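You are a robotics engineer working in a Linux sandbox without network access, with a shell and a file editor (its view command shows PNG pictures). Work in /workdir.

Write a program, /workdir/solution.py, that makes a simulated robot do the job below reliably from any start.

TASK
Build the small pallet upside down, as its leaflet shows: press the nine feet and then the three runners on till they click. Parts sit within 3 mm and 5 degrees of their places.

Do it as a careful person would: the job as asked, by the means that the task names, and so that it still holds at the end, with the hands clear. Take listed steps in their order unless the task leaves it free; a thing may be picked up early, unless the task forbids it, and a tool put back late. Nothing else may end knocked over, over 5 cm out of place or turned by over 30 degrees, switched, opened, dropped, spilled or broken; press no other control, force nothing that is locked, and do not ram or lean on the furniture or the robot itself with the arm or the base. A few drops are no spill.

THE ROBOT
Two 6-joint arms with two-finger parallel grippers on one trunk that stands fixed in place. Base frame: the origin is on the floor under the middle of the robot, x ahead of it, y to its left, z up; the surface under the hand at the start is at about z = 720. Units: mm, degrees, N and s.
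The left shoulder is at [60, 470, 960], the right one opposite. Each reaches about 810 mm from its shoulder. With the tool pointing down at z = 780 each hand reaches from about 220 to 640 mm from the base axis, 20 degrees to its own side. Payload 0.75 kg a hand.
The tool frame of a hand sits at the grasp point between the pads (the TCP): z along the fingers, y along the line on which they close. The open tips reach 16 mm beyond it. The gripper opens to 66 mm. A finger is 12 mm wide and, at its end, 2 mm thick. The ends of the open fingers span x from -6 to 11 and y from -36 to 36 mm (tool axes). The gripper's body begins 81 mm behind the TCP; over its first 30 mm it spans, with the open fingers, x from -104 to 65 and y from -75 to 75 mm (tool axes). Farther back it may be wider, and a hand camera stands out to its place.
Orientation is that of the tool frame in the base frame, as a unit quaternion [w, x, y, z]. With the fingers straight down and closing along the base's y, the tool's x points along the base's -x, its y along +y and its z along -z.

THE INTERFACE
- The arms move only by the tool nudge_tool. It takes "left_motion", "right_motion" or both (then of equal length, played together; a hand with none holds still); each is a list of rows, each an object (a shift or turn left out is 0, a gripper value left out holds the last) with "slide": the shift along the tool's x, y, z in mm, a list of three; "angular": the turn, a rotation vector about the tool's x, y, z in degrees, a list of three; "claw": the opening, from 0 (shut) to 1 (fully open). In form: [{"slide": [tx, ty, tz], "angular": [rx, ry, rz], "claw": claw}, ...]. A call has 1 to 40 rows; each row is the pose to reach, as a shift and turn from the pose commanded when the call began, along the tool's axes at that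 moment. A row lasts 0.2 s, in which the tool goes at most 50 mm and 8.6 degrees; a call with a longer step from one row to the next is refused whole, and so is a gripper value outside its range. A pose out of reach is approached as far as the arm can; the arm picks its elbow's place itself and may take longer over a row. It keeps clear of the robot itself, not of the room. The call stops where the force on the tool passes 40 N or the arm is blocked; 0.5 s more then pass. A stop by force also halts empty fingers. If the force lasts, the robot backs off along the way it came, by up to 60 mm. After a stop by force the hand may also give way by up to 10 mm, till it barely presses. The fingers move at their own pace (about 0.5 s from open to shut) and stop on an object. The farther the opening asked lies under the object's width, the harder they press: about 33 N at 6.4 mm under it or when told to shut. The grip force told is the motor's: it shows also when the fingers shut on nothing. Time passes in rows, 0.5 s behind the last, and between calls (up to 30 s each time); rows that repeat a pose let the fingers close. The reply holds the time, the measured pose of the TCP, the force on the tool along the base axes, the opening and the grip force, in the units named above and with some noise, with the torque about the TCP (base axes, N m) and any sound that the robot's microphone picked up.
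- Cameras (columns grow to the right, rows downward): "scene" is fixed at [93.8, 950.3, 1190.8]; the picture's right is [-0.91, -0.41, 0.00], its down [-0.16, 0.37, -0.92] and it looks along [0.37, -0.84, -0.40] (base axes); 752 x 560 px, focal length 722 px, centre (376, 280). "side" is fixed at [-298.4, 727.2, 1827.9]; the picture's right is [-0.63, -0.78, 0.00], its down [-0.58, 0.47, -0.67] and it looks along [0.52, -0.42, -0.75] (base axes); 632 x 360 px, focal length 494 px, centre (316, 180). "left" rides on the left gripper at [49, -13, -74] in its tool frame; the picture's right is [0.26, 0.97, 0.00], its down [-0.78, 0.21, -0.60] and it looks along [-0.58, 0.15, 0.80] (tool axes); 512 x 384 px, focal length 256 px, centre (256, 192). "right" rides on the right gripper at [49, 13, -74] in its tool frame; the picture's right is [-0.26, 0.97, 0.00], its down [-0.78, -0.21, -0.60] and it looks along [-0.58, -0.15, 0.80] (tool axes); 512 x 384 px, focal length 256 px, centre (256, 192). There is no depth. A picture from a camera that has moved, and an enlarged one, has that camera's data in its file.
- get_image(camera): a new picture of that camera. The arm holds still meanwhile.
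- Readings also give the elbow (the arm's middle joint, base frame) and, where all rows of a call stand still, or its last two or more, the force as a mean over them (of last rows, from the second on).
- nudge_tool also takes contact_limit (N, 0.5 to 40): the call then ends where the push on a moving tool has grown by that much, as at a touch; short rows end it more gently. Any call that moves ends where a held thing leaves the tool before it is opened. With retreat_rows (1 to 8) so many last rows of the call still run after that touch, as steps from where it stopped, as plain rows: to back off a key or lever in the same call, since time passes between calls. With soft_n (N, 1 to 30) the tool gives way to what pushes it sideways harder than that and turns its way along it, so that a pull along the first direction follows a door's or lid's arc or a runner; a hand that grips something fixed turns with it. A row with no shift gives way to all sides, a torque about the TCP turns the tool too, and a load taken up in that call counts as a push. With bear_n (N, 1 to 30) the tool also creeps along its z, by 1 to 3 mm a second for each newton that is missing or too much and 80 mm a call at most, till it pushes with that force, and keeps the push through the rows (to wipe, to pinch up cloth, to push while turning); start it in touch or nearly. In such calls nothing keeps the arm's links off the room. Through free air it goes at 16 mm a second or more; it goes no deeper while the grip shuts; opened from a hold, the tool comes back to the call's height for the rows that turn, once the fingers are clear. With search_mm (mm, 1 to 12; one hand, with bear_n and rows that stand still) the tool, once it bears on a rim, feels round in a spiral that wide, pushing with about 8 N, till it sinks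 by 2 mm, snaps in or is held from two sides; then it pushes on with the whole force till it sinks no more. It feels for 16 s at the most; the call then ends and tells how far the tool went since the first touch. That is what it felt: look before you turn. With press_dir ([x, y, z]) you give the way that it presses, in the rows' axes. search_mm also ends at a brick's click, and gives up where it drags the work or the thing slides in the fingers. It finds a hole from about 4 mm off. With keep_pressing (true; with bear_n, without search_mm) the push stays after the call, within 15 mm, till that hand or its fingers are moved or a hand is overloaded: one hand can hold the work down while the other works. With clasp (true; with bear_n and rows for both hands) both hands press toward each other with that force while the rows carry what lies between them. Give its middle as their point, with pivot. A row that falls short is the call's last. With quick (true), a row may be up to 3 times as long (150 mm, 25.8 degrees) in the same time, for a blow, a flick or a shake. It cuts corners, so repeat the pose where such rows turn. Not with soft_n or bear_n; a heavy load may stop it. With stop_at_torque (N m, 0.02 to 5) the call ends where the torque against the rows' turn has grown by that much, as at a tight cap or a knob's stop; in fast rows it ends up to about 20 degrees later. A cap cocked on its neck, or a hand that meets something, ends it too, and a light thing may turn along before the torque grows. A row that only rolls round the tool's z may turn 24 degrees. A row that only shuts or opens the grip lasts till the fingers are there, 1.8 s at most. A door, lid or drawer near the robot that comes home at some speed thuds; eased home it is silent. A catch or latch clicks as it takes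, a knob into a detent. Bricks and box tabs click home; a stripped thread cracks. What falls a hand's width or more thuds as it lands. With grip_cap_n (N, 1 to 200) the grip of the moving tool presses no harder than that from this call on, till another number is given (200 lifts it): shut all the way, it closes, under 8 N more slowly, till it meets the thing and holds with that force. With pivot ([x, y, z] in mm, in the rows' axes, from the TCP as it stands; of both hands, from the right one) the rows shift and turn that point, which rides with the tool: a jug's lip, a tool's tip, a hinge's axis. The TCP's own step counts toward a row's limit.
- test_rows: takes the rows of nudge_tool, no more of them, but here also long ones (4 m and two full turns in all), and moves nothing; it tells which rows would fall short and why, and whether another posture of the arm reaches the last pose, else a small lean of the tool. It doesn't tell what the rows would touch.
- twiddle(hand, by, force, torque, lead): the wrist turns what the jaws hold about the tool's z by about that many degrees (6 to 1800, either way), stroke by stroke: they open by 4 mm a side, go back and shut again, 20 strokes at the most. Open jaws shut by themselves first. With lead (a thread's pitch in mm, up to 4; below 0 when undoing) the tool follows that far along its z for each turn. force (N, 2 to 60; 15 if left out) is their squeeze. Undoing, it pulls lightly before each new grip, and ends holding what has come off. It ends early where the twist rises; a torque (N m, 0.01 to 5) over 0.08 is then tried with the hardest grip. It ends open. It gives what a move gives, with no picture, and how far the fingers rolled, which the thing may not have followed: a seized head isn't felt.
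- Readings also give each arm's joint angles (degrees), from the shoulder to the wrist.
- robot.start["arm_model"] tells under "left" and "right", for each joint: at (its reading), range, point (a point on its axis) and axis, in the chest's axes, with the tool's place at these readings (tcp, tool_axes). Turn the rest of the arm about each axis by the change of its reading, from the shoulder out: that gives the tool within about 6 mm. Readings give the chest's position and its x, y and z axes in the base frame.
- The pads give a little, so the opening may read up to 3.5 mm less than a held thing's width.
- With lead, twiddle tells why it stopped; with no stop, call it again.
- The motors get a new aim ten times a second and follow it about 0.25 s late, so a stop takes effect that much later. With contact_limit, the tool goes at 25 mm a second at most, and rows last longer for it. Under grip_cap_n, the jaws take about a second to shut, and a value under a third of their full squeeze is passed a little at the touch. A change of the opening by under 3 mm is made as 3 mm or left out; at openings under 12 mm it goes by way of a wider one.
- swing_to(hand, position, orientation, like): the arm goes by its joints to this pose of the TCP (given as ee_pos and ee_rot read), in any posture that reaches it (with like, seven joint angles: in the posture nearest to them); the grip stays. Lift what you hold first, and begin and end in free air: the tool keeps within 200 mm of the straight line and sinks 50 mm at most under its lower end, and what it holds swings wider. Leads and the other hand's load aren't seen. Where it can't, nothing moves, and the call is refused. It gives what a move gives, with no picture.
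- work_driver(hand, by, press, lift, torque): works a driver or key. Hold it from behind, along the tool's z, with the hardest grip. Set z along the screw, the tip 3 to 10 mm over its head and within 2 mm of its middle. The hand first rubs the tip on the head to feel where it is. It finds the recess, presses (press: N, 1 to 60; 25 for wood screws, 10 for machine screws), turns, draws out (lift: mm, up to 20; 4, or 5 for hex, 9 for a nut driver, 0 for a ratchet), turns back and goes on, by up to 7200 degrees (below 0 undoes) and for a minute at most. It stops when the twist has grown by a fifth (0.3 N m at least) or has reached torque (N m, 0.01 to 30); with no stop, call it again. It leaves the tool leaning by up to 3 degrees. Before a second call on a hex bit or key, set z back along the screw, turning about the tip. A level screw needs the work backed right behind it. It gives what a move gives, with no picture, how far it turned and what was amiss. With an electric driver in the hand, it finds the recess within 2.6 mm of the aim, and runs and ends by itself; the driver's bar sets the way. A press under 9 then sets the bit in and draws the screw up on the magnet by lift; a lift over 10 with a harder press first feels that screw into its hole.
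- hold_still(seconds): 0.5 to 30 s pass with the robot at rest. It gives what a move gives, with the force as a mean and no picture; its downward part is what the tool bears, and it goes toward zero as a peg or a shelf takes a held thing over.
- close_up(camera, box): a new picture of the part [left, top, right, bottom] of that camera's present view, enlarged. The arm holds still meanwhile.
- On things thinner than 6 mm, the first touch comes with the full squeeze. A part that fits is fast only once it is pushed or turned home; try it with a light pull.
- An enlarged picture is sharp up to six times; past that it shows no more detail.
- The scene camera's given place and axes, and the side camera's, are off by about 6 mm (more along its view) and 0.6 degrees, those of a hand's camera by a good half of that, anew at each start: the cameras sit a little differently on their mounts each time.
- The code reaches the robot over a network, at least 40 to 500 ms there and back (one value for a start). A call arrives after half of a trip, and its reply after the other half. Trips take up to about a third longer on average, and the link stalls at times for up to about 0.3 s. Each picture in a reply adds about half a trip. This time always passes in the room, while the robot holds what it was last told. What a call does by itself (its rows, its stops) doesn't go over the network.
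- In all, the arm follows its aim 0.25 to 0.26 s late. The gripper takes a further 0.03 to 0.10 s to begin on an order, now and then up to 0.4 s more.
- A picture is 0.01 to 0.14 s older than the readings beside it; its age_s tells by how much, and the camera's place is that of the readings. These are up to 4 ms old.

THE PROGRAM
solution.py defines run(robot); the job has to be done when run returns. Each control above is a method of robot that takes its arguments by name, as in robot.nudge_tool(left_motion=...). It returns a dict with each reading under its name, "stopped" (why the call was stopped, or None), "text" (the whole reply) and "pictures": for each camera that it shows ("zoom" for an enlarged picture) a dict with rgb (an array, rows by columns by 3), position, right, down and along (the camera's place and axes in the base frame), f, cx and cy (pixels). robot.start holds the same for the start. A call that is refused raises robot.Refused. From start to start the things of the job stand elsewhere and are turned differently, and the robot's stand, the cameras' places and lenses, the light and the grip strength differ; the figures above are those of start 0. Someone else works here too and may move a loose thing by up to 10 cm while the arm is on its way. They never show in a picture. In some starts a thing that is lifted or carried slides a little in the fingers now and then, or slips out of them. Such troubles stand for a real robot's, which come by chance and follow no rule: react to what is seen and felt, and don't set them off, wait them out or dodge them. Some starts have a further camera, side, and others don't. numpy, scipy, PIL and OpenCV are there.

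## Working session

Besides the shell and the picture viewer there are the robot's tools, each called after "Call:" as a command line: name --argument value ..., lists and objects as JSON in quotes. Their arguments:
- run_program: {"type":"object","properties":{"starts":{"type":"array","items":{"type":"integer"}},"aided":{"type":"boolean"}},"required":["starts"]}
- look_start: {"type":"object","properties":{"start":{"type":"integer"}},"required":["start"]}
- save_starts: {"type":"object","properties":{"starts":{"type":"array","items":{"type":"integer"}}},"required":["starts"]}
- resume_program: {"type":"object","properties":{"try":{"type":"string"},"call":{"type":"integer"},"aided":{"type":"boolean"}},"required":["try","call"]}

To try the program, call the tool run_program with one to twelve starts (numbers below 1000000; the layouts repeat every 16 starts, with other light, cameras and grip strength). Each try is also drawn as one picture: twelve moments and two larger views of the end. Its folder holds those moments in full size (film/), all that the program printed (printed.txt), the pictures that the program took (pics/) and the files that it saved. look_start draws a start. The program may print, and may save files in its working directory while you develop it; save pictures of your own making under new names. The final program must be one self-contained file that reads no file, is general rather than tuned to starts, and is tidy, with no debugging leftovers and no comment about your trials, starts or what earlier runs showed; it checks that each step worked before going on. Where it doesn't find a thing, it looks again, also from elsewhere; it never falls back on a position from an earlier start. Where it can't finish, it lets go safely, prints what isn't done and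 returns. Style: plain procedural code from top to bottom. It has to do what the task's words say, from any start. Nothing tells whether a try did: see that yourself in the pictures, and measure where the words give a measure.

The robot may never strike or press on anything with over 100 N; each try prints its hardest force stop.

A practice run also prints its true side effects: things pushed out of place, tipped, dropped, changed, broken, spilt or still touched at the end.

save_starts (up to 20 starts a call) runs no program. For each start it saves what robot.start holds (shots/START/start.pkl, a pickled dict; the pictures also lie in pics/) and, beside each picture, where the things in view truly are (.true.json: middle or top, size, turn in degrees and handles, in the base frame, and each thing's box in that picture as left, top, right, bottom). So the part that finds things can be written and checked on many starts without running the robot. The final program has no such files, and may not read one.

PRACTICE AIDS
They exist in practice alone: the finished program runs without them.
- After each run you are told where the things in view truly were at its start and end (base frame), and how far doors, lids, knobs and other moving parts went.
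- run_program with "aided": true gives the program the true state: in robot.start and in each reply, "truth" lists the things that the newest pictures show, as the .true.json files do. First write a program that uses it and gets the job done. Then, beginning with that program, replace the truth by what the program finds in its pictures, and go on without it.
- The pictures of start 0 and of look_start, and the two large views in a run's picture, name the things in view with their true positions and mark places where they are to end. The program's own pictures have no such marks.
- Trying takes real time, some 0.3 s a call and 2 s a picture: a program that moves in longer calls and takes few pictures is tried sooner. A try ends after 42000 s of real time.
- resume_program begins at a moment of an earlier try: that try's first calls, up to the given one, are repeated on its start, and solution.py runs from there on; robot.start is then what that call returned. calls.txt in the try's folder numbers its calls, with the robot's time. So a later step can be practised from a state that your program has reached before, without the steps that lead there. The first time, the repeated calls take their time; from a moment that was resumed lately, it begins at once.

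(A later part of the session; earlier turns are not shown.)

```bash
cd /workdir && ls && wc -l src/*.py && cat mk.sh && cat src/core.py
```

```text
cal1.py
cal2.py
dv.py
ed.py
fit1.py
fit2.py
fit3.py
found.pkl
fr1.py
fr2.py
gp.py
kin.py
lay.py
mk.sh
mont.py
off.py
pics
refit.py
runs
shots
solution.py
src
start0
stiff.py
sv.py
t1.py
t10.py
t11.py
t12.py
t13.py
t14.py
t15.py
t2.py
t3.py
t4.py
t5.py
t6.py
t7.py
t8.py
t9.py
v
vis.py
  624 src/core.py
   79 src/dbg.py
   23 src/exp1.py
   45 src/exp2.py
  105 src/exp3.py
   78 src/exp4.py
   24 src/exp5.py
   15 src/exp6.py
  434 src/job.py
  322 src/see.py
 1749 total
#!/bin/bash
cd /workdir; if [ "$1" = final ]; then cat src/core.py src/see.py src/job.py > solution.py; else cat src/core.py src/see.py src/job.py src/dbg.py > solution.py; fi; python -c "import ast;ast.parse(open('solution.py').read())"
import cv2
import numpy as np
from scipy.optimize import least_squares
from scipy.spatial.transform import Rotation

SIDE = {"left": 1, "right": -1}
UP = np.array([0.0, 0.0, 1.0])
TABLE_Z = 720.0
TRAY_Z = 724.0
CARRY_Z = 885.0
CLEAR_Z = 838.0

UPPER_ARM = np.array([59.55, 0.0, 300.0])
FOREARM = 300.0
HAND_LENGTH = 199.7
JOINT_LOW = np.array([-175.0, -104.0, 2.0, -175.0, -105.0, -175.0])
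JOINT_HIGH = np.array([175.0, 70.0, 178.0, 175.0, 126.0, 175.0])
JOINT_STIFFNESS = np.array([100.0, 265.0, 260.0, 100.0, 300.0, 100.0])

DECK_Z = 746.0
RIB_Z = 742.0
ROW_X = 118.4
COLUMN_Y = 168.0
RING_RADIUS = 25.6
RIBS_X = (-79.2, -39.1, 39.1, 79.2)
RIBS_Y = (-126.0, -84.0, -42.0, 42.0, 84.0, 126.0)
FOOT_SEAT_Z = 766.0
RUNNER_SEAT_Z = 812.0
SOCKETS = [(x, y) for x in (ROW_X, 0.0, -ROW_X) for y in (-COLUMN_Y, 0.0, COLUMN_Y)]

# Calibration of an arm: joint offsets (6), camera shift (3) and turn (3), base shift (3) and lean (2), elbow sag.
CALIBRATION_SPREAD = np.array([1.5, 1.0, 1.0, 3, 3, 3, 3, 3, 3, 0.4, 0.4, 0.4, 4, 4, 12, 0.4, 0.4, 0.4])

# Costs of a planned move.
FEASIBLE = 150.0
IMPOSSIBLE = 1e4

world = {}
arms = {}


class Trouble(Exception):
    """The job can't go on."""


class Mishap(Exception):
    """A step went wrong and can be tried again after a new look."""


# ---------------------------------------------------------------- geometry

def turn(vector):
    """Rotation matrix of a rotation vector in degrees."""
    return cv2.Rodrigues(np.radians(np.asarray(vector, float)))[0]


def turn_of(matrix):
    return np.degrees(Rotation.from_matrix(matrix).as_rotvec())


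def about_y(degrees):
    c, s = np.cos(np.radians(degrees)), np.sin(np.radians(degrees))
    return np.array([[c, 0, s], [0, 1, 0], [-s, 0, c]])


def about_z(degrees):
    c, s = np.cos(np.radians(degrees)), np.sin(np.radians(degrees))
    return np.array([[c, -s, 0], [s, c, 0], [0, 0, 1]])


def unit(vector):
    return vector / np.maximum(np.linalg.norm(vector, axis=-1, keepdims=True), 1e-9)


def wrap(degrees, period=360.0):
    return (degrees + period / 2) % period - period / 2


def heading(vector):
    return np.degrees(np.arctan2(vector[1], vector[0]))


def pointing(yaw, tilt):
    """Tool axes with the fingers down, leaning by tilt toward the compass direction yaw."""
    return about_z(yaw) @ about_y(180.0 - tilt)


# ---------------------------------------------------------------- kinematics

def shoulder(hand):
    return np.array([60.0, 470.0 * SIDE[hand], 960.0])


def chain(hand, q):
    """Nominal tool place, tool axes and Jacobian (mm and degrees per degree) at joint angles q."""
    sign = -SIDE[hand]
    base = shoulder(hand)
    upper = about_z(sign * q[0]) @ about_y(q[1])
    elbow = base + upper @ UPPER_ARM
    fore = upper @ about_y(q[2])
    wrist = elbow + FOREARM * fore[:, 2]
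    pitched = fore @ about_z(sign * q[3]) @ about_y(q[4])
    axes = pitched @ about_z(sign * q[5])
    place = wrist + HAND_LENGTH * axes[:, 2]
    spin = np.array([sign * UP, upper[:, 1], upper[:, 1], sign * fore[:, 2], pitched[:, 1], sign * axes[:, 2]])
    lever = place - np.array([base, base, elbow, wrist, wrist, wrist])
    return place, axes, np.vstack([np.radians(np.cross(spin, lever)).T, spin.T])


def true_tool(hand, q, calibration=None):
    """Where the tool truly is when the joints read q."""
    c = arms[hand]["calibration"] if calibration is None else calibration
    angles = q + c[:6]
    angles[2] += c[17] * np.sin(np.radians(q[1] + q[2]))
    place, axes, jacobian = chain(hand, angles)
    lean = turn([c[15], c[16], 0.0])
    return shoulder(hand) + c[12:15] + lean @ (place - shoulder(hand)), lean @ axes, jacobian


def true_camera(hand, q, calibration=None):
    c = arms[hand]["calibration"] if calibration is None else calibration
    place, axes, _ = true_tool(hand, q, c)
    return place + axes @ (arms[hand]["camera_place"] + c[6:9]), axes @ turn(c[9:12]) @ arms[hand]["camera_axes"]


def solve_joints(hand, q, place, axes):
    """Joint readings near q at which the tool truly has a pose."""
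    weight = np.array([1, 1, 1, 3.0, 3.0, 3.0])
    q = np.array(q, float)
    for _ in range(40):
        p, a, jacobian = true_tool(hand, q)
        miss = np.r_[place - p, turn_of(axes @ a.T)] * weight
        jacobian = jacobian * weight[:, None]
        step = np.linalg.solve(jacobian.T @ jacobian + 0.02 * np.eye(6), jacobian.T @ miss)
        q += step * min(1.0, 15.0 / max(np.abs(step).max(), 1e-9))
        q[2] = max(q[2], 14.0)
        if np.abs(miss).max() < 0.03 or np.abs(step).max() < 0.003:
            break
    return q


def joints_for(hand, place, axes):
    """Joint readings, with the wrist bent downward, that put the tool close to a pose."""
    c, sign = arms[hand]["calibration"], -SIDE[hand]
    lean = turn([c[15], c[16], 0.0])
    axes = lean.T @ axes
    wrist = lean.T @ (place - true_shoulder(hand)) - HAND_LENGTH * axes[:, 2]
    upper, crook = np.linalg.norm(UPPER_ARM), np.arctan2(UPPER_ARM[0], UPPER_ARM[2])
    bend = np.arccos(np.clip((wrist @ wrist - upper ** 2 - FOREARM ** 2) / (2 * upper * FOREARM), -1, 0.99))
    rise = np.arctan2(np.hypot(*wrist[:2]), wrist[2]) - np.arctan2(FOREARM * np.sin(bend), upper + FOREARM * np.cos(bend))
    local = (about_z(heading(wrist)) @ about_y(np.degrees(rise + bend))).T @ axes
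    return np.array([sign * heading(wrist), np.degrees(rise - crook), np.degrees(bend + crook),
                     sign * heading(local[:, 2]), np.degrees(np.arccos(np.clip(local[2, 2], -1, 1))),
                     sign * heading(local[2] * [-1, 1, 1])]) - c[:6]


def true_shoulder(hand):
    return shoulder(hand) + arms[hand]["calibration"][12:15]


def bearing(hand, place):
    """The compass direction in which a place lies from a hand's shoulder."""
    return heading(place - true_shoulder(hand))


def reach_of(hand, place, axes):
    return np.linalg.norm(place - HAND_LENGTH * axes[:, 2] - true_shoulder(hand))


def within_reach(hand, place, axes, limit=580.0):
    """The place, drawn toward the shoulder if the wrist could not get there."""
    toward = unit((true_shoulder(hand) - place + HAND_LENGTH * axes[:, 2]) * [1, 1, 0])
    return place + toward * max(0.0, reach_of(hand, place, axes) - limit)


def joints_of(hand, reply):
    """Joint readings, refined by the finer reading of the tool's pose."""
    q = np.delete(np.array(reply[hand + "_joint angles"], float), 2)
    w, x, y, z = reply[hand + "_ee_rot"]
    place, axes, jacobian = chain(hand, q)
    miss = np.r_[reply[hand + "_ee_pos"] - place, turn_of(Rotation.from_quat([x, y, z, w]).as_matrix() @ axes.T)]
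    weight = np.array([1 / 0.1] * 3 + [1 / 0.06] * 3)
    jacobian = jacobian * weight[:, None]
    return q + np.linalg.solve(jacobian.T @ jacobian + np.eye(6) / 0.04 ** 2, jacobian.T @ (miss * weight))


def note(reply):
    for hand, arm in arms.items():
        if hand + "_joint angles" in reply:
            arm["q"] = joints_of(hand, reply)
            arm["width"] = reply[hand + "_grip_width"]
    world["snaps"] += sum("snap" in line or "click" in line for line in reply["text"].splitlines() if "heard" in line)
    return reply


def tool(hand):
    return true_tool(hand, arms[hand]["q"])[:2]


def camera_axes_of(picture):
    u, _, vt = np.linalg.svd(np.array([picture["right"], picture["down"], picture["along"]], float).T)
    return u @ vt


def set_up(robot):
    world.clear()
    arms.clear()
    world.update(deck=np.array([450.0, 50.0, 0.0]), loose=[], fitted=[], bench=[], failed=[], snaps=0, surveys=0)
    for hand in SIDE:
        q = joints_of(hand, robot.start)
        place, axes, _ = chain(hand, q)
        picture = robot.start["pictures"][hand]
        arms[hand] = {"q": q, "aim": (place, axes), "width": robot.start[hand + "_grip_width"], "load": None,
                      "calibration": np.zeros(len(CALIBRATION_SPREAD)),
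                      "lead": np.zeros(6), "bias": np.array([0.0, -0.6, 0.1, 0.0, -0.3, 0.0]),
                      "camera_place": axes.T @ (np.array(picture["position"]) - place),
                      "camera_axes": axes.T @ camera_axes_of(picture)}


# ---------------------------------------------------------------- pictures

def view_of(picture, place, axes):
    rgb = picture["rgb"].astype(np.float32)
    return {"rgb": rgb, "place": place, "axes": axes, "f": picture["f"],
            "centre": np.array([picture["cx"] - 0.5, picture["cy"] - 0.5])}


def project(view, points):
    """Pixels and depths of points."""
    local = (np.asarray(points, float) - view["place"]) @ view["axes"]
    depth = local[..., 2]
    pixels = view["f"] * local[..., :2] / np.maximum(depth, 1.0)[..., None] + view["centre"]
    return np.where(depth[..., None] > 1.0, pixels, -1e4), depth


def sample(image, pixels):
    pixels = np.clip(pixels, -1e4, 1e4).astype(np.float32)
    return cv2.remap(image, pixels[..., 0], pixels[..., 1], cv2.INTER_LINEAR)


def plane_grid(centre, half_x, half_y, z, step):
    x, y = np.meshgrid(np.arange(-half_x, half_x + step / 2, step), np.arange(-half_y, half_y + step / 2, step),
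                       indexing="ij")
    return np.stack([x + centre[0], y + centre[1], np.full_like(x, z)], -1)


def blue_layers(view):
    """Brightness of a view and its mask of deck-blue pixels."""
    if "blue" not in view:
        rgb = cv2.GaussianBlur(view["rgb"], (0, 0), 0.6)
        view["blue"] = view["free"] * (rgb[..., 2] - 1.15 * np.maximum(rgb[..., 0], rgb[..., 1]) > 6)
        view["deck_light"] = 0.5 * (rgb[..., 1] + rgb[..., 2])
    return view["deck_light"], view["blue"]


# ---------------------------------------------------------------- the deck

def on_deck(deck, x, y, z):
    """World place of a point given in the deck's axes; deck is (x, y, yaw)."""
    return about_z(deck[2]) @ np.array([x, y, z], float) + [deck[0], deck[1], 0.0]


def in_deck(points):
    return (points - np.r_[world["deck"][:2], 0.0]) @ about_z(world["deck"][2])


def floor_under(points):
    """The height of what a loose part rests on there."""
    local = np.abs(in_deck(points))
    return np.where((local[..., 0] < 152) & (local[..., 1] < 202), RIB_Z, TABLE_Z + 2)


def deck_marks():
    """Points and normals on the rings' outer edges and along the ribs' middles, and which of them are ribs."""
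    rows = []
    for x, y in SOCKETS:
        for a in np.radians(np.arange(0, 360, 10)):
            rows.append([x + RING_RADIUS * np.cos(a), y + RING_RADIUS * np.sin(a), DECK_Z, np.cos(a), np.sin(a), 0, 0])
    for x in RIBS_X:
        rows += [[x, y, RIB_Z, 1, 0, 0, 1] for y in np.arange(-189, 190, 6.0) if np.abs(y - np.array(RIBS_Y)).min() > 5]
    for y in RIBS_Y:
        rows += [[x, y, RIB_Z, 0, 1, 0, 1] for x in np.arange(-138, 139, 6.0) if np.abs(x - np.array(RIBS_X)).min() > 5]
    rows = np.array(rows, float)
    return rows[:, :3], rows[:, 3:6], rows[:, 6] > 0


DECK_MARKS = deck_marks()


def peaks(response, offsets):
    """Place and height of the highest peak in each row; the height is 0 where a row has none."""
    inner = response[:, 1:-1]
    crest = np.where((inner >= response[:, :-2]) & (inner >= response[:, 2:]), inner, 0.0)
    best = crest.argmax(1) + 1
    k = np.arange(len(response))
    a, b, c = response[k, best - 1], response[k, best], response[k, best + 1]
    shift = np.clip(0.5 * (a - c) / np.minimum(a - 2 * b + c, -1e-6), -1, 1)
    return offsets[best] + shift * (offsets[1] - offsets[0]), crest.max(1)


def hidden_by(feet, eye, points):
    """Which of the points lie behind one of these feet as seen from eye."""
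    hidden = np.zeros(len(points), bool)
    rays = unit(points - eye)
    for foot in feet:
        for height in (0, 10, 20, 28):
            toward = foot["place"] + height * foot["axes"][:, 2] - eye
            hidden |= (np.linalg.norm(np.cross(rays, toward), axis=1) < 22) & (rays @ toward < np.linalg.norm(points - eye, axis=1))
    return hidden


def fit_camera_to_deck(view, deck, reaches, spread, feet):
    """Moves a view's camera until the deck's ribs and rings match; spread is its doubt in mm and degrees."""
    light, blue = blue_layers(view)
    blue = cv2.erode(blue, np.ones((3, 3), np.uint8))
    points, normals, is_rib = DECK_MARKS
    points = points @ about_z(deck[2]).T + [deck[0], deck[1], 0.0]
    normals = normals @ about_z(deck[2]).T
    moved = dict(view)
    prior = np.diag(np.repeat([spread[0], spread[1]], 3) ** -2.0)
    for reach in reaches:
        pixels, depth = project(moved, points)
        along = unit(project(moved, points + np.cross(UP, normals))[0] - pixels)
        across = np.stack([along[:, 1], -along[:, 0]], 1)
        scale = (across * (project(moved, points + normals)[0] - pixels)).sum(1)
        across *= np.sign(scale)[:, None]
        scale = np.maximum(np.abs(scale), 1e-3)
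        offsets = np.linspace(-reach, reach, 25)
        line = pixels[:, None] + across[:, None] * (offsets * scale[:, None])[..., None]
        side = across[:, None] * np.where(is_rib, np.maximum(2.4 * scale, 1.6), np.maximum(0.5 * scale, 1.0))[:, None, None]
        before, middle, after = sample(light, line - side), sample(light, line), sample(light, line + side)
        offset, height = peaks(np.where(is_rib[:, None], middle - 0.5 * (before + after), before - after), offsets)
        seen = (depth > 20) & (scale > 0.2) & (sample(blue, line).min(1) > 0.5) & ~hidden_by(feet, moved["place"], points)
        found = seen & (height > 4)
        target = pixels + across * (offset * scale)[:, None]
        for _ in range(3):
            local = (points - moved["place"]) @ moved["axes"]
            z = np.maximum(local[:, 2:], 1.0)
            miss = ((target - project(moved, points)[0]) * across).sum(1)
            pull = moved["f"] / z * np.c_[across, -(across * local[:, :2]).sum(1, keepdims=True) / z] @ moved["axes"].T
            jacobian = -np.c_[pull, np.radians(np.cross(points - moved["place"], pull))]
            weight = found / (1 + (miss / (0.2 * reach * scale + 0.1)) ** 2) / (0.6 ** 2 + (0.5 * scale) ** 2)
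            weight *= np.where(is_rib, 1.0, 0.5)
            information = jacobian.T @ (jacobian * weight[:, None])
            so_far = np.r_[moved["place"] - view["place"], turn_of(moved["axes"] @ view["axes"].T)]
            step = np.linalg.solve(information + prior, jacobian.T @ (weight * miss) - prior @ so_far)
            moved["place"] = moved["place"] + step[:3]
            moved["axes"] = turn(step[3:]) @ moved["axes"]
    good = found & (np.abs(miss) < 0.5 + 0.6 * scale)
    moved.update(information=information, matches=int(good.sum()), share=good.sum() / max(seen.sum(), 1),
                 ring_matches=int((good & ~is_rib).sum()))
    return moved


def deck_pattern(step):
    grid = plane_grid((0, 0), 165, 215, 0, step / 3)
    x, y = grid[..., 0], grid[..., 1]
    inside = (np.abs(x) < 150) & (np.abs(y) < 200)
    top = np.zeros_like(inside)
    for sx, sy in SOCKETS:
        top |= np.abs(np.hypot(x - sx, y - sy) - 21) < 4.5
    for rib in RIBS_X:
        top |= inside & (np.abs(x - rib) < 1.5)
    for rib in RIBS_Y:
        top |= inside & (np.abs(y - rib) < 1.5)
    top = cv2.GaussianBlur(top.astype(np.float32), (0, 0), 3.0)[::3, ::3]
    return (top - cv2.GaussianBlur(top, (0, 0), 8 / step)) * inside[::3, ::3], inside[::3, ::3].astype(np.float32)


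def search_deck(view, around, span, yaws, scales):
    """Likely poses (x, y, yaw, scale) of the deck in a view, the best first."""
    step = 3.0
    light, blue = blue_layers(view)
    pattern, inside = deck_pattern(step)
    outline = np.where(inside > 0, 1.0, -3.0).astype(np.float32)
    grid = plane_grid((0, 0), 165 + span, 215 + span, 0, step)
    found = []
    for yaw in yaws:
        for scale in scales:
            pixels = project(view, scale * grid @ about_z(yaw).T + [around[0], around[1], RIB_Z + 1])[0]
            mask, flat = sample(blue, pixels), np.log(sample(light, pixels) + 15)
            mean = cv2.GaussianBlur(flat * mask, (0, 0), 8 / step) / (cv2.GaussianBlur(mask, (0, 0), 8 / step) + 1e-3)
            score = cv2.matchTemplate((flat - mean) * mask, pattern, cv2.TM_CCORR)
            score += 0.02 * cv2.matchTemplate(mask, outline, cv2.TM_CCORR)
            _, value, _, (j, i) = cv2.minMaxLoc(score)
            middle = scale * about_z(yaw) @ [i * step - span, j * step - span, 0]
            found.append((value, (around[0] + middle[0], around[1] + middle[1], yaw, scale)))
    return [pose for _, pose in sorted(found, reverse=True)]


def is_good_fit(fit):
    return fit["matches"] >= 120 and fit["share"] > 0.6 and (fit["ring_matches"] >= 20 or len(world["fitted"]) > 2)


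def locate_from_deck(view, span, yaw_span):
    """The pose of a poorly known camera in the deck's own frame, or None."""
    fits, deck = [], world["deck"]
    yaws = deck[2] + np.arange(-yaw_span, yaw_span + 1, 2)
    for x, y, yaw, scale in search_deck(view, deck, span, yaws, (0.94, 1.0, 1.06))[:3]:
        back = about_z(-yaw)
        guess = dict(view, axes=back @ view["axes"], place=back @ (view["place"] - [x, y, RIB_Z]) / scale + RIB_Z * UP)
        fit = fit_camera_to_deck(guess, np.zeros(3), (9, 9, 6, 6, 4, 2.5, 2), (30, 8),
                                 [seat for seat in world["fitted"] if seat["shape"] is FOOT])
        fits.append(fit)
        if is_good_fit(fit) and fit["share"] > 0.75:
            break
    best = max(fits, key=lambda fit: fit["matches"])
    return best if is_good_fit(best) else None


# ---------------------------------------------------------------- motion

def send(robot, hand, poses, claw=None):
    """Plays commanded poses (in the readings' frame) as rows, splitting steps that are too long."""
    arm, path = arms[hand], []
    place, axes = arm["aim"]
    for p, a in poses:
        swing = turn_of(a @ axes.T)
        pieces = int(max(np.linalg.norm(p - place) / 48, np.linalg.norm(swing) / 8.3)) + 1
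        path += [(place + (p - place) * i / pieces, turn(swing * i / pieces) @ axes) for i in range(1, pieces + 1)]
        place, axes = p, a
    for first in range(0, len(path), 40):
        place, axes = arm["aim"]
        rows = [{"slide": (axes.T @ (p - place)).tolist(), "angular": turn_of(axes.T @ a).tolist()}
                for p, a in path[first:first + 40]]
        if claw is not None:
            for row in rows:
                row["claw"] = float(claw)
        reply = note(robot.nudge_tool(**{hand + "_motion": rows}))
        arm["aim"] = path[first:first + 40][-1]
        if reply["stopped"]:
            arm["aim"] = chain(hand, arm["q"])[:2]
            break
        if "out of reach" in reply["text"]:
            arm["aim"] = chain(hand, command_for(hand, arm["q"]))[:2]
            reply = dict(reply, stopped="out of reach")
            break
    if arm["load"] and (arm["width"] < 20 or "left the tool" in reply["text"]):
        arm["load"] = None
        raise Mishap("a part slipped from the " + hand + " hand")
    return reply


def command_for(hand, q):
    """The joint command that brings the joints to q against their sag and friction."""
    radius = np.linalg.norm((chain(hand, q)[0] - shoulder(hand))[:2])
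    return q + arms[hand]["bias"] + arms[hand]["lead"] * [0.18, 0.45 + 0.0012 * radius, 0.35, 0.25, 0.3, 0.25]


def follow(robot, hand, waypoints, claw=None, pace=30.0, learn=True):
    """Leads the joints through waypoints, with the commands ahead of them by the joints' friction."""
    arm = arms[hand]
    waypoints = np.array([arm["q"]] + list(waypoints))
    poses = [chain(hand, q)[:2] for q in waypoints]
    lengths = [max(np.linalg.norm(b[0] - a[0]) / pace, np.linalg.norm(turn_of(b[1] @ a[1].T)) / 5.0, 1e-6)
               for a, b in zip(poses, poses[1:])]
    marks = np.r_[0, np.cumsum(lengths)]
    count = int(np.ceil(marks[-1])) + 1
    stations = marks[-1] * (0.5 - 0.5 * np.cos(np.pi * np.arange(1, count + 1) / count))
    last, aims = waypoints[0], []
    for s in stations:
        q = np.array([np.interp(s, marks, joint) for joint in waypoints.T])
        arm["lead"] = np.clip(arm["lead"] + (q - last) / 0.2, -1, 1)
        aims.append(chain(hand, command_for(hand, q))[:2])
        last = q
    if send(robot, hand, aims, claw)["stopped"]:
        raise Mishap("the " + hand + " arm was stopped on its way")
    if np.linalg.norm(chain(hand, arm["q"])[0] - poses[-1][0]) > 40:
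        arm["aim"] = chain(hand, command_for(hand, arm["q"]))[:2]
        raise Mishap("the " + hand + " arm didn't get to its aim")
    if learn:
        jacobian = chain(hand, last)[2] * np.array([1, 1, 1, 3.0, 3.0, 3.0])[:, None]
        felt = jacobian.T @ jacobian
        miss = np.linalg.solve(felt + 0.3 * np.eye(6), felt @ (last - arm["q"]))
        arm["bias"] = np.clip(arm["bias"] + 0.6 * np.clip(miss, -1.5, 1.5), -4, 4)


def joint_path(hand, q, targets):
    """Joint waypoints from q on that take the true tool along straight lines through the target poses."""
    place, axes, _ = true_tool(hand, q)
    waypoints = []
    for goal_place, goal_axes in targets:
        swing = turn_of(goal_axes @ axes.T)
        pieces = int(max(np.linalg.norm(goal_place - place) / 25, np.linalg.norm(swing) / 15)) + 1
        for i in range(1, pieces + 1):
            q = solve_joints(hand, q, place + (goal_place - place) * i / pieces, turn(swing * i / pieces) @ axes)
            waypoints.append(q)
        place, axes = goal_place, goal_axes
    return waypoints


def move(robot, hand, place, axes, pace=30.0, learn=True):
    follow(robot, hand, joint_path(hand, arms[hand]["q"], [(place, axes)]), None, pace, learn)


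def settle(robot, hand, place, axes, tolerance):
    """Moves slowly to a nearby pose, and once or twice more if the arm comes to rest beside it."""
    for _ in range(3):
        move(robot, hand, place, axes, 15.0)
        if np.linalg.norm((tool(hand)[0] - place) * [1, 1, 0.6]) < tolerance:
            break


def overhead(hand, place, axes):
    return within_reach(hand, np.r_[place[:2], max(place[2], CARRY_Z)], axes, 588.0)


def hand_points(width):
    """Points on the fingers, and on the rail and the cameras behind them, in the tool's axes."""
    fingers = [[x * (6.5 + 0.29 * back), side * (width / 2 + outer * (3 + 0.42 * back)), 16 - back]
               for back in range(0, 73, 12) for x in (-1, 0, 1) for outer in (0, 1) for side in (-1, 1)]
    rail = [[x, y, -81] for x in (-25, 25) for y in range(-75, 76, 25)]
    cameras = [[x, y, z] for x, z in ((45, -62), (65, -72), (65, -90), (-60, -111), (-104, -111)) for y in (-25, 0, 25)]
    return np.array(fingers + rail + cameras, float)


def travel(robot, hand, place, axes, claw=None):
    """Goes up, across with the wrist's joints turning evenly and all that it carries kept high, and down to a pose."""
    load, carried = arms[hand]["load"], hand_points(66)
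    if load:
        carried = np.vstack([carried, np.vstack(load["shape"]) @ load["axes"].T + load["place"]])
    here, attitude = tool(hand)
    here, there = overhead(hand, here, attitude), overhead(hand, place, axes)
    waypoints = joint_path(hand, arms[hand]["q"], [(here, attitude)])
    first, last = waypoints[-1], solve_joints(hand, joints_for(hand, there, axes), there, axes)
    pieces = int(max(np.linalg.norm(there - here) / 30, np.abs(last - first).max() / 6)) + 1
    for share in np.arange(1, pieces + 1) / pieces:
        q = first + share * (last - first)
        for _ in range(8):
            p, a, jacobian = true_tool(hand, q)
            jacobian, target = jacobian[:3, :3], here + share * (there - here)
            target[2] = max(target[2], CLEAR_Z - (carried @ a[2]).min())
            q[:3] += np.linalg.solve(jacobian.T @ jacobian + 0.5 * np.eye(3), jacobian.T @ (target - p))
            q[2] = max(q[2], 25.0)
        waypoints.append(q)
    follow(robot, hand, waypoints + joint_path(hand, last, [(place, axes)]), claw)


def set_claw(robot, hand, claw):
    send(robot, hand, [arms[hand]["aim"]] * 3, claw)


def look(robot, hand):
    """A view from a hand's camera at rest, with its calibrated pose."""
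    arm = arms[hand]
    weight = np.array([1 / 0.1] * 3 + [1 / 0.02] * 3)
    for _ in range(3):
        picture = robot.get_image(camera=hand)["pictures"][hand]
        axes = camera_axes_of(picture) @ arm["camera_axes"].T
        place = np.array(picture["position"]) - axes @ arm["camera_place"]
        p, a, jacobian = chain(hand, arm["q"])
        jacobian = jacobian * weight[:, None]
        miss = np.r_[place - p, turn_of(axes @ a.T)] * weight
        arm["q"] = arm["q"] + np.linalg.solve(jacobian.T @ jacobian + np.eye(6) / 0.5 ** 2, jacobian.T @ miss)
        if np.abs(miss).max() < 15:
            break
    view = view_of(picture, *true_camera(hand, arm["q"]))
    view.update(q=arm["q"].copy(), tool=tool(hand), width=arm["width"])
    return layers(view)


def park(robot, hand):
    rest = np.array([300.0, 400.0 * SIDE[hand], 990.0])
    if np.linalg.norm(tool(hand)[0] - rest) > 50:
        travel(robot, hand, rest, pointing(-15.0 * SIDE[hand], 0))


# ---------------------------------------------------------------- calibration

def fit_calibration(hand, fits, deck_is_known):
    """Fits an arm's calibration, and the deck's pose if unknown, to camera poses; gives each pose's miss in mm."""
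    roots = [np.linalg.cholesky(np.linalg.inv(np.linalg.inv(fit["information"] + 1e-4 * np.eye(6))
                                              + np.diag([0.25] * 3 + [0.05] * 3) ** 2)).T for fit in fits]
    spread = np.r_[CALIBRATION_SPREAD, 200.0, 200.0, 20.0]
    if deck_is_known:
        spread[[0, 12, 13, 18, 19, 20]] = 3.0, 30.0, 30.0, 0.01, 0.01, 0.001

    def misses(c):
        deck = world["deck"] + c[18:]
        back = about_z(-deck[2])
        poses = [true_camera(hand, fit["q"], c) for fit in fits]
        return np.array([np.r_[fit["place"] - back @ (p - [deck[0], deck[1], 0.0]), turn_of(fit["axes"] @ a.T @ back.T)]
                         for fit, (p, a) in zip(fits, poses)])

    def residuals(c):
        return np.r_[np.concatenate([root @ miss for root, miss in zip(roots, misses(c))]), c / spread]

    c = least_squares(residuals, np.r_[arms[hand]["calibration"], 0.0, 0.0, 0.0], x_scale=spread).x
    lengths = np.linalg.norm(misses(c) * [1, 1, 1, 4, 4, 4], axis=1)
    arms[hand]["calibration"] = c[:18]
    world["deck"] = world["deck"] + c[18:]
    return lengths


# Per pose: place from the deck's middle (y toward the hand's side), height, yaw off the arm's line, tilt, roll.
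CALIBRATION_POSES = [(-150, 130, 940, 0, -12, 0), (-60, 230, 860, -20, 5, -45), (-40, 90, 840, 15, 25, 0),
                     (-170, 30, 850, 25, 10, 55), (-130, 60, 900, -30, 20, 15), (-40, 20, 900, 0, 15, -75),
                     (-190, 230, 850, -10, 0, 0), (30, 200, 880, -10, 15, -70), (-110, 110, 830, 10, -10, 20)]


def calibrate(robot, hand, deck_is_known):
    """Finds an arm's reading errors, and the deck, from several views of the deck."""
    side = SIDE[hand]
    for _ in range(3):
        fits = []
        arms[hand]["calibration"] = np.zeros(len(CALIBRATION_SPREAD))
        for dx, dy, z, yaw, tilt, roll in CALIBRATION_POSES:
            place = np.array([world["deck"][0] + dx, world["deck"][1] + side * dy, z if fits else 950.0])
            axes = pointing(bearing(hand, place) + side * yaw, tilt) @ about_z(-side * roll)
            try:
                move(robot, hand, within_reach(hand, place, axes), axes)
            except Mishap as mishap:
                print("looking from where the hand is:", mishap)
            view = look(robot, hand)
            fit = locate_from_deck(view, 50, 6) if fits else locate_from_deck(view, 170, 16)
            if fit is None:
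                continue
            fits.append(fit)
            misses = fit_calibration(hand, fits, deck_is_known)
            if misses.max() > 6:
                break
        if len(fits) >= 7 and misses.max() < 3:
            return
    raise Trouble("the " + hand + " hand's camera doesn't find the deck")
```

```bash
cd /workdir && cat src/see.py
```

```text
# ---------------------------------------------------------------- shapes in pictures

def circle(radius, z, count=28):
    angles = np.linspace(0, 2 * np.pi, count, endpoint=False)
    return np.stack([radius * np.cos(angles), radius * np.sin(angles), np.full(count, z)], 1)


def stadium(radius, z):
    ends = circle(radius, z, 40)
    sides = [[x, y, z] for x in np.arange(-110.0, 111.0, 10.0) for y in (-radius, radius)]
    return np.vstack([ends + np.outer(np.sign(ends[:, 0] + 1e-6), [120.0, 0, 0]), sides])


# A shape is a list of convex pieces. A foot's origin is its middle, a runner's the middle of its top.
FOOT = [np.vstack([circle(12.5, -32), circle(15, -29.5), circle(15, -20)]),
        np.vstack([circle(24.5, -20), circle(24.5, -17.5), circle(22, -10.5)]),
        np.vstack([circle(22, -10.5), circle(21, 18), circle(21, 31), circle(20, 32)])]
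FOOT_SCORE = 0.55
SURE_SCORE = 0.62
RUNNER_SCORE = 0.5
FOOT_TOP = [circle(21, 32)]
FOOT_HOLE = [circle(15.3, 29.8)]
RUNNER = [np.vstack([stadium(24, 0), stadium(24, -14)])]


def finger_points(width):
    """Corners of the two fingers in the tool's axes."""
    corners = np.array([[x * half, y, z] for x in (-1, 1) for half, y, z in
                        ((6.5, 0, 16), (6.5, 3, 16), (26, 1, -50), (26, 30, -50), (26, 1, -62), (26, 34, -62))])
    return [(corners + [0, width / 2, 0]) * [1, side, 1] for side in (-1, 1)]


def layers(view):
    """A view's darkness and yellowness, and the mask of what the fingers don't hide."""
    if "dark" not in view:
        rgb = cv2.GaussianBlur(view["rgb"], (0, 0), 0.7)
        bluish = np.maximum(cv2.GaussianBlur(rgb[..., 2] - 1.15 * rgb[..., 0], (0, 0), 0.8) - 3, 0)
        view["dark"] = -np.log(rgb.mean(2) + 2 * bluish + 8)
        view["yellow"] = 4 * np.maximum(rgb[..., :2].min(2) - rgb[..., 2], 0) / (rgb.sum(2) + 200)
        free = np.zeros(rgb.shape[:2], np.uint8)
        free[3:-3, 3:-3] = 1
        place, axes = view["tool"]
        for finger in finger_points(view["width"]):
            pixels = project(view, finger @ axes.T + place)[0]
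            hull = cv2.convexHull(np.round(pixels).astype(np.int32))
            cv2.fillConvexPoly(free, hull, 0)
            cv2.polylines(free, [hull], True, 0, int(view["f"] / 25))
        view["free"] = free.astype(np.float32)
    return view


def outline(view, shape, place, axes, spacing=3.0):
    """Points about every few mm along a shape's outline in a view, and their outward normals in the picture."""
    rims = []
    for piece in shape:
        points = piece @ axes.T + place
        pixels, depth = project(view, points)
        if depth.min() < 12:
            points, pixels = points[depth >= 12], pixels[depth >= 12]
        if len(points) < 8:
            return np.zeros((0, 3)), np.zeros((0, 2))
        order = cv2.convexHull(pixels.astype(np.float32), returnPoints=False)[:, 0]
        order = np.r_[order, order[0]]
        sides = unit(np.diff(pixels[order], axis=0))
        rims.append((points[order], pixels[order], np.stack([sides[:, 1], -sides[:, 0]], 1)))
    all_points, all_normals = [], []
    for k, (points, _, normals) in enumerate(rims):
        rays = unit(points[1:] + points[:-1] - 2 * view["place"])
        marks = np.r_[0, np.cumsum(np.linalg.norm(np.cross(np.diff(points, axis=0), rays), axis=1))]
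        stations = np.arange(spacing / 2, marks[-1], spacing)
        side = np.searchsorted(marks, stations) - 1
        points = np.stack([np.interp(stations, marks, coordinate) for coordinate in points.T], 1)
        pixels, depth = project(view, points)
        outer = np.ones(len(points), bool)
        for _, corners, outward in rims[:k] + rims[k + 1:]:
            outer &= (pixels @ outward.T - (corners[:-1] * outward).sum(1)).max(1) > -0.1 * view["f"] / depth
        all_points.append(points[outer])
        all_normals.append(normals[side][outer])
    return np.vstack(all_points), np.vstack(all_normals)


def edge_marks(view, shape, place, axes):
    """A shape's edges in a view, with signs: 1 where the layer is higher inside, -1 where lower, 0 where either."""
    points, normals = outline(view, shape, place, axes)
    marks = [(points, normals, np.ones(len(points)))]
    if shape is FOOT and unit(view["place"] - place - 32 * axes[:, 2]) @ axes[:, 2] > 0.2:
        lit = axes[2, 2] > 0.7
        marks[0][2][lit & ((points - place) @ axes[:, 2] > 30.5)] = 0
        in_the_open = lit and np.linalg.norm(view["place"] - place - 32 * axes[:, 2]) > 105
        for ring, sign in ((FOOT_HOLE, 1), (FOOT_TOP, -1))[:1 + int(in_the_open)]:
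            points, normals = outline(view, ring, place, axes)
            outward = unit((points - place) @ axes[:, :2]) @ axes[:, :2].T
            shown = sign * (outward * unit(view["place"] - points)).sum(1) < -0.05
            marks.append((points[shown], normals[shown], np.full(shown.sum(), sign)))
    return [np.concatenate(column) for column in zip(*marks)]


def edge_steps(image, pixels, step, signs):
    rise = sample(image, pixels - step) - sample(image, pixels + step)
    return np.where(signs == 0, np.abs(rise) - 0.05, signs * rise)


def layer_of(view, shape):
    return view["dark" if shape is FOOT else "yellow"]


def edge_scores(views, shape, place, axes, shifts, gap):
    """How well a shape's edges show in the views for each shift, from -1 to 1."""
    total, count = np.zeros(len(shifts)), np.zeros(len(shifts))
    for view in views:
        points, normals, signs = edge_marks(view, shape, place, axes)
        if len(points):
            pixels, depth = project(view, points + shifts[:, None])
            step = normals * np.maximum(gap * view["f"] / np.maximum(depth, 20), 1.2)[..., None]
            seen = sample(view["free"], pixels) > 0.99
            total += (seen * np.tanh(edge_steps(layer_of(view, shape), pixels, step, signs) / 0.15)).sum(1)
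            count += seen.sum(1)
    return total / (count + 15)


def fit_shape(views, shape, place, axes, frame, spread, reaches):
    """The pose near the given one at which a shape's edges match the views; spread is its doubt along frame's axes."""
    frame = np.kron(np.eye(2), frame)
    prior = frame @ np.diag(np.array(spread, float) ** -2) @ frame.T
    first_place, first_axes = place, axes
    for reach in reaches:
        pulls, bodies, misses, heights = [], [], [], []
        for view in views:
            points, normals, signs = edge_marks(view, shape, place, axes)
            if not len(points):
                continue
            pixels, depth = project(view, points)
            scale = (view["f"] / depth)[:, None]
            offsets = np.linspace(-reach, reach, 21)
            line = pixels[:, None] + normals[:, None] * (offsets * scale)[..., None]
            step = (normals * np.maximum(0.5 * scale, 1.0))[:, None]
            offset, height = peaks(edge_steps(layer_of(view, shape), line, step, signs[:, None]), offsets)
            found = (sample(view["free"], line).min(1) > 0.99) & (height > 0.04)
            local = (points - view["place"]) @ view["axes"]
            pull = np.c_[normals, -(normals * local[:, :2]).sum(1) / depth] @ view["axes"].T
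            pulls.append(pull[found])
            bodies.append(points[found] - place)
            misses.append(offset[found])
            heights.append(height[found])
        if not pulls:
            break
        jacobian = np.c_[np.vstack(pulls), np.radians(np.cross(np.vstack(bodies), np.vstack(pulls)))]
        miss, strength = np.concatenate(misses), np.minimum(np.concatenate(heights) / 0.2, 1.0)
        so_far = np.r_[place - first_place, turn_of(axes @ first_axes.T)]
        step = np.zeros(6)
        for _ in range(5):
            weight = strength / (1 + ((miss - jacobian @ step) / (0.25 * reach + 0.1)) ** 2)
            step = np.linalg.solve(jacobian.T @ (jacobian * weight[:, None]) + prior,
                                   jacobian.T @ (weight * miss) - prior @ so_far)
        place, axes = place + step[:3], turn(step[3:]) @ axes
    score = edge_scores(views, shape, place, axes, np.zeros((1, 3)), 1.0)
    return {"shape": shape, "place": place, "axes": axes, "score": score[0]}


def shifts_within(span, step):
    shifts = plane_grid((0, 0), span, span, 0.0, step).reshape(-1, 3)
    return shifts[np.linalg.norm(shifts, axis=1) <= span + 0.1]


# ---------------------------------------------------------------- finding feet

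def is_standing(foot):
    return foot["axes"][2, 2] > 0.95


def refit_foot(views, foot, reaches=(3, 2, 1.5)):
    if is_standing(foot):
        return fit_shape(views, FOOT, foot["place"], np.eye(3), np.eye(3), (10, 10, 2, 0.01, 0.01, 0.01), reaches)
    frame = about_z(heading(foot["axes"][:, 2]))
    return fit_shape(views, FOOT, foot["place"], foot["axes"], frame, (10, 10, 2, 0.01, 3, 10), reaches)


def is_grey(views, place):
    """Whether the views show something dark and without colour at a place."""
    shares = []
    for view in views:
        pixels = project(view, place + shifts_within(10, 5)[None])[0]
        free = sample(view["free"], pixels) > 0.99
        rgb = sample(view["rgb"], pixels)[free]
        if len(rgb):
            shares.append(np.mean(np.ptp(rgb, axis=1) < 12 + 0.35 * rgb.max(1)))
    return bool(shares) and np.median(shares) > 0.7


def match_foot(views, place, attitudes, span, taken=()):
    """The best match of a foot in one of these attitudes within span of a place, and off the taken places."""
    shifts, tries = shifts_within(span, 3.0), []
    for other in taken:
        shifts = shifts[np.linalg.norm((place + shifts - other)[:, :2], axis=1) > 38]
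    if not len(shifts):
        return {"shape": FOOT, "place": place, "axes": attitudes[0], "score": 0.0}
    for axes in attitudes:
        scores = edge_scores(views, FOOT, place, axes, shifts, 2.2)
        tries.append((scores.max(), len(tries), {"place": place + shifts[scores.argmax()], "axes": axes}))
    fits = [refit_foot(views, foot, (4, 3, 2, 1.5)) for _, _, foot in sorted(tries, reverse=True)[:4]]
    best = max(fits, key=lambda fit: fit["score"])
    return best if is_grey(views, best["place"]) else dict(best, score=0.0)


def dark_spots(views, centre, half_x, half_y):
    """Places where the views agree on something dark and foot-sized, the plainest first."""
    step = 4.0
    grid = plane_grid(centre, half_x, half_y, 755.0, step)
    total, count = np.zeros(grid.shape[:2], np.float32), np.zeros(grid.shape[:2], np.float32)
    for view in views:
        pixels = project(view, grid)[0]
        free, dark = sample(view["free"], pixels), sample(view["dark"], pixels)
        near, wide = [cv2.GaussianBlur(np.dstack([free * dark, free]), (0, 0), blur / step) for blur in (10, 32)]
        steep = unit(view["place"] - grid)[..., 2].astype(np.float32)
        weight = np.maximum(near[..., 1] - 0.6, 0) * steep ** 4
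        total += weight * np.minimum(near[..., 0] / (near[..., 1] + 1e-4) - wide[..., 0] / (wide[..., 1] + 1e-4), 0.5)
        count += weight
    strength = cv2.GaussianBlur(total / (count + 0.02), (0, 0), 1.0)
    i, j = np.nonzero((strength >= cv2.dilate(strength, np.ones((7, 7), np.uint8))) & (strength > 0.08))
    return grid[i, j][np.argsort(-strength[i, j])][:40]


def find_feet(views, centre, half_x, half_y):
    """All feet that the views show in an area."""
    spots, feet = dark_spots(views, centre, half_x, half_y), []
    lying = [about_z(yaw) @ about_y(93) for yaw in range(0, 360, 15)]
    for attitudes, least in (([np.eye(3)], SURE_SCORE), (lying, FOOT_SCORE), ([np.eye(3)], FOOT_SCORE)):
        found = []
        for spot in spots:
            near = [view for view in views if sample(view["free"], project(view, spot + shifts_within(30, 15)[None])[0]).mean() > 0.3]
            height = 34 if attitudes is not lying and floor_under(spot) < RIB_Z else 23
            if near:
                found.append(match_foot(near, np.r_[spot[:2], floor_under(spot) + height], attitudes, 30,
                                        [foot["place"] for foot in feet]))
        for foot in sorted(found, key=lambda foot: -foot["score"]):
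            if foot["score"] > least and all(np.linalg.norm((foot["place"] - other["place"])[:2]) > 38 for other in feet):
                feet.append(foot)
    return feet


# ---------------------------------------------------------------- finding runners

def refit_runner(views, runner, reaches=(6, 4, 3, 2, 1.5)):
    """Fits a runner at its expected height and slope or, if that matches clearly better, at another."""
    frame = about_z(heading(runner["axes"][:, 0]))
    kept, free = [fit_shape(views, RUNNER, runner["place"], runner["axes"], frame, spread, reaches)
                  for spread in ((15, 15, 0.3, 0.1, 0.05, 5), (15, 15, 3, 1, 1, 5))]
    return free if free["score"] > kept["score"] + 0.035 else kept


def find_runners(views, centre, half_x, half_y):
    """All runners that the views show in an area."""
    step, found = 4.0, []
    cells = plane_grid((0, 0), 160, 160, 0.0, step)
    for height in (749.0, 770.0, 815.0):
        grid = plane_grid(centre, half_x, half_y, height, step)
        total, count = np.zeros(grid.shape[:2], np.float32), np.zeros(grid.shape[:2], np.float32)
        for view in views:
            pixels = project(view, grid)[0]
            weight = sample(view["free"], pixels) * unit(view["place"] - grid)[..., 2].astype(np.float32) ** 4
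            total += weight * np.clip(sample(view["yellow"], pixels) / 0.4, 0, 1)
            count += weight
        yaws, maps = np.arange(-90, 90, 4), []
        for yaw in yaws:
            local = np.abs(cells @ about_z(yaw))
            beyond = np.hypot(np.maximum(local[..., 0] - 120, 0), local[..., 1]) - 24
            inside, border = beyond < 0, (beyond > 4) & (beyond < 16)
            maps.append(cv2.filter2D(total / (count + 0.01), -1, (inside / inside.sum() - border / border.sum()).astype(np.float32),
                                     borderType=cv2.BORDER_CONSTANT))
        best = np.max(maps, 0)
        for i, j in zip(*np.nonzero((best >= cv2.dilate(best, np.ones((11, 11), np.uint8))) & (best > 0.35))):
            axes = about_z(yaws[np.argmax([scores[i, j] for scores in maps])])
            runner = fit_shape(views, RUNNER, grid[i, j], axes, axes, (30, 15, 15, 0.1, 3, 6), (12, 10, 8, 6, 4, 3, 2, 1.5))
            if runner["place"][2] < 760 and floor_under(runner["place"]) < RIB_Z:
                runner = refit_runner(views, {"place": np.r_[runner["place"][:2], TRAY_Z + 26],
                                              "axes": about_z(heading(runner["axes"][:, 0]))})
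            found.append(runner)
    runners = []
    for runner in sorted(found, key=lambda runner: -runner["score"]):
        if runner["score"] > RUNNER_SCORE and all(abs((runner["place"] - other["place"]) @ other["axes"][:, 1]) > 35
                                                  for other in runners):
            runners.append(runner)
    return runners


# ---------------------------------------------------------------- looking while holding a part

def fit_load(view, load):
    """The pose in the tool's axes of a held part, which may have slid or turned between the pads."""
    grasp, frame = view["tool"]
    shape, fits = load["shape"], []
    if shape is FOOT:
        shifts, angles, spread = shifts_within(12, 1.5)[:, [0, 2, 1]], range(-24, 25, 4), (8, 2, 8, 2, 10, 2)
    else:
        shifts, angles, spread = np.outer(np.arange(-4, 15), load["axes"][:, 2] * -1), range(-12, 13, 3), (1, 1.5, 1, 1, 8, 2)
    for angle in angles:
        place, axes = grasp + frame @ about_y(angle) @ load["place"], frame @ about_y(angle) @ load["axes"]
        scores = edge_scores([view], shape, place, axes, shifts @ frame.T, 1.0)
        fits.append(fit_shape([view], shape, place + frame @ shifts[scores.argmax()], axes, frame, spread, (2.5, 2, 1.5, 1, 1)))
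    place, axes = grasp + frame @ load["place"], frame @ load["axes"]
    slid = max(fits, key=lambda fit: fit["score"] - 0.005 * np.linalg.norm(
        np.r_[fit["place"] - place, turn_of(fit["axes"] @ axes.T)]))
    kept = fit_shape([view], shape, place, axes, frame, np.minimum(spread, (2, 2, 2, 1, 0.5, 1)), (2.5, 2, 1.5, 1, 1))
    best = slid if slid["score"] > kept["score"] + 0.08 else kept
    return dict(best, place=frame.T @ (best["place"] - grasp), axes=frame.T @ best["axes"])


def follow_deck(view, x, y, parts):
    """Renews the deck's pose from a view, truest around its point (x, y); tells whether the deck seems in its place."""
    deck, feet = world["deck"], [part for part in parts if part["shape"] is FOOT]
    near = fit_camera_to_deck(view, deck, (4, 2.5, 2), (2, 0.4), feet)
    wide = fit_camera_to_deck(view, deck, (9, 9, 6, 4, 2.5, 2), (6, 0.7), feet)
    fit = wide if wide["matches"] > 1.2 * near["matches"] + 10 else near
    if fit["matches"] < 25 or fit["share"] < 0.68:
        return fit["share"] >= 0.55
    swing = view["axes"] @ fit["axes"].T
    seen = view["place"] + swing @ (on_deck(deck, x, y, DECK_Z) - fit["place"])
    yaw = deck[2] + turn_of(swing)[2]
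    world["deck"] = np.r_[(seen - about_z(yaw) @ [x, y, 0.0])[:2], yaw]
    return True
```

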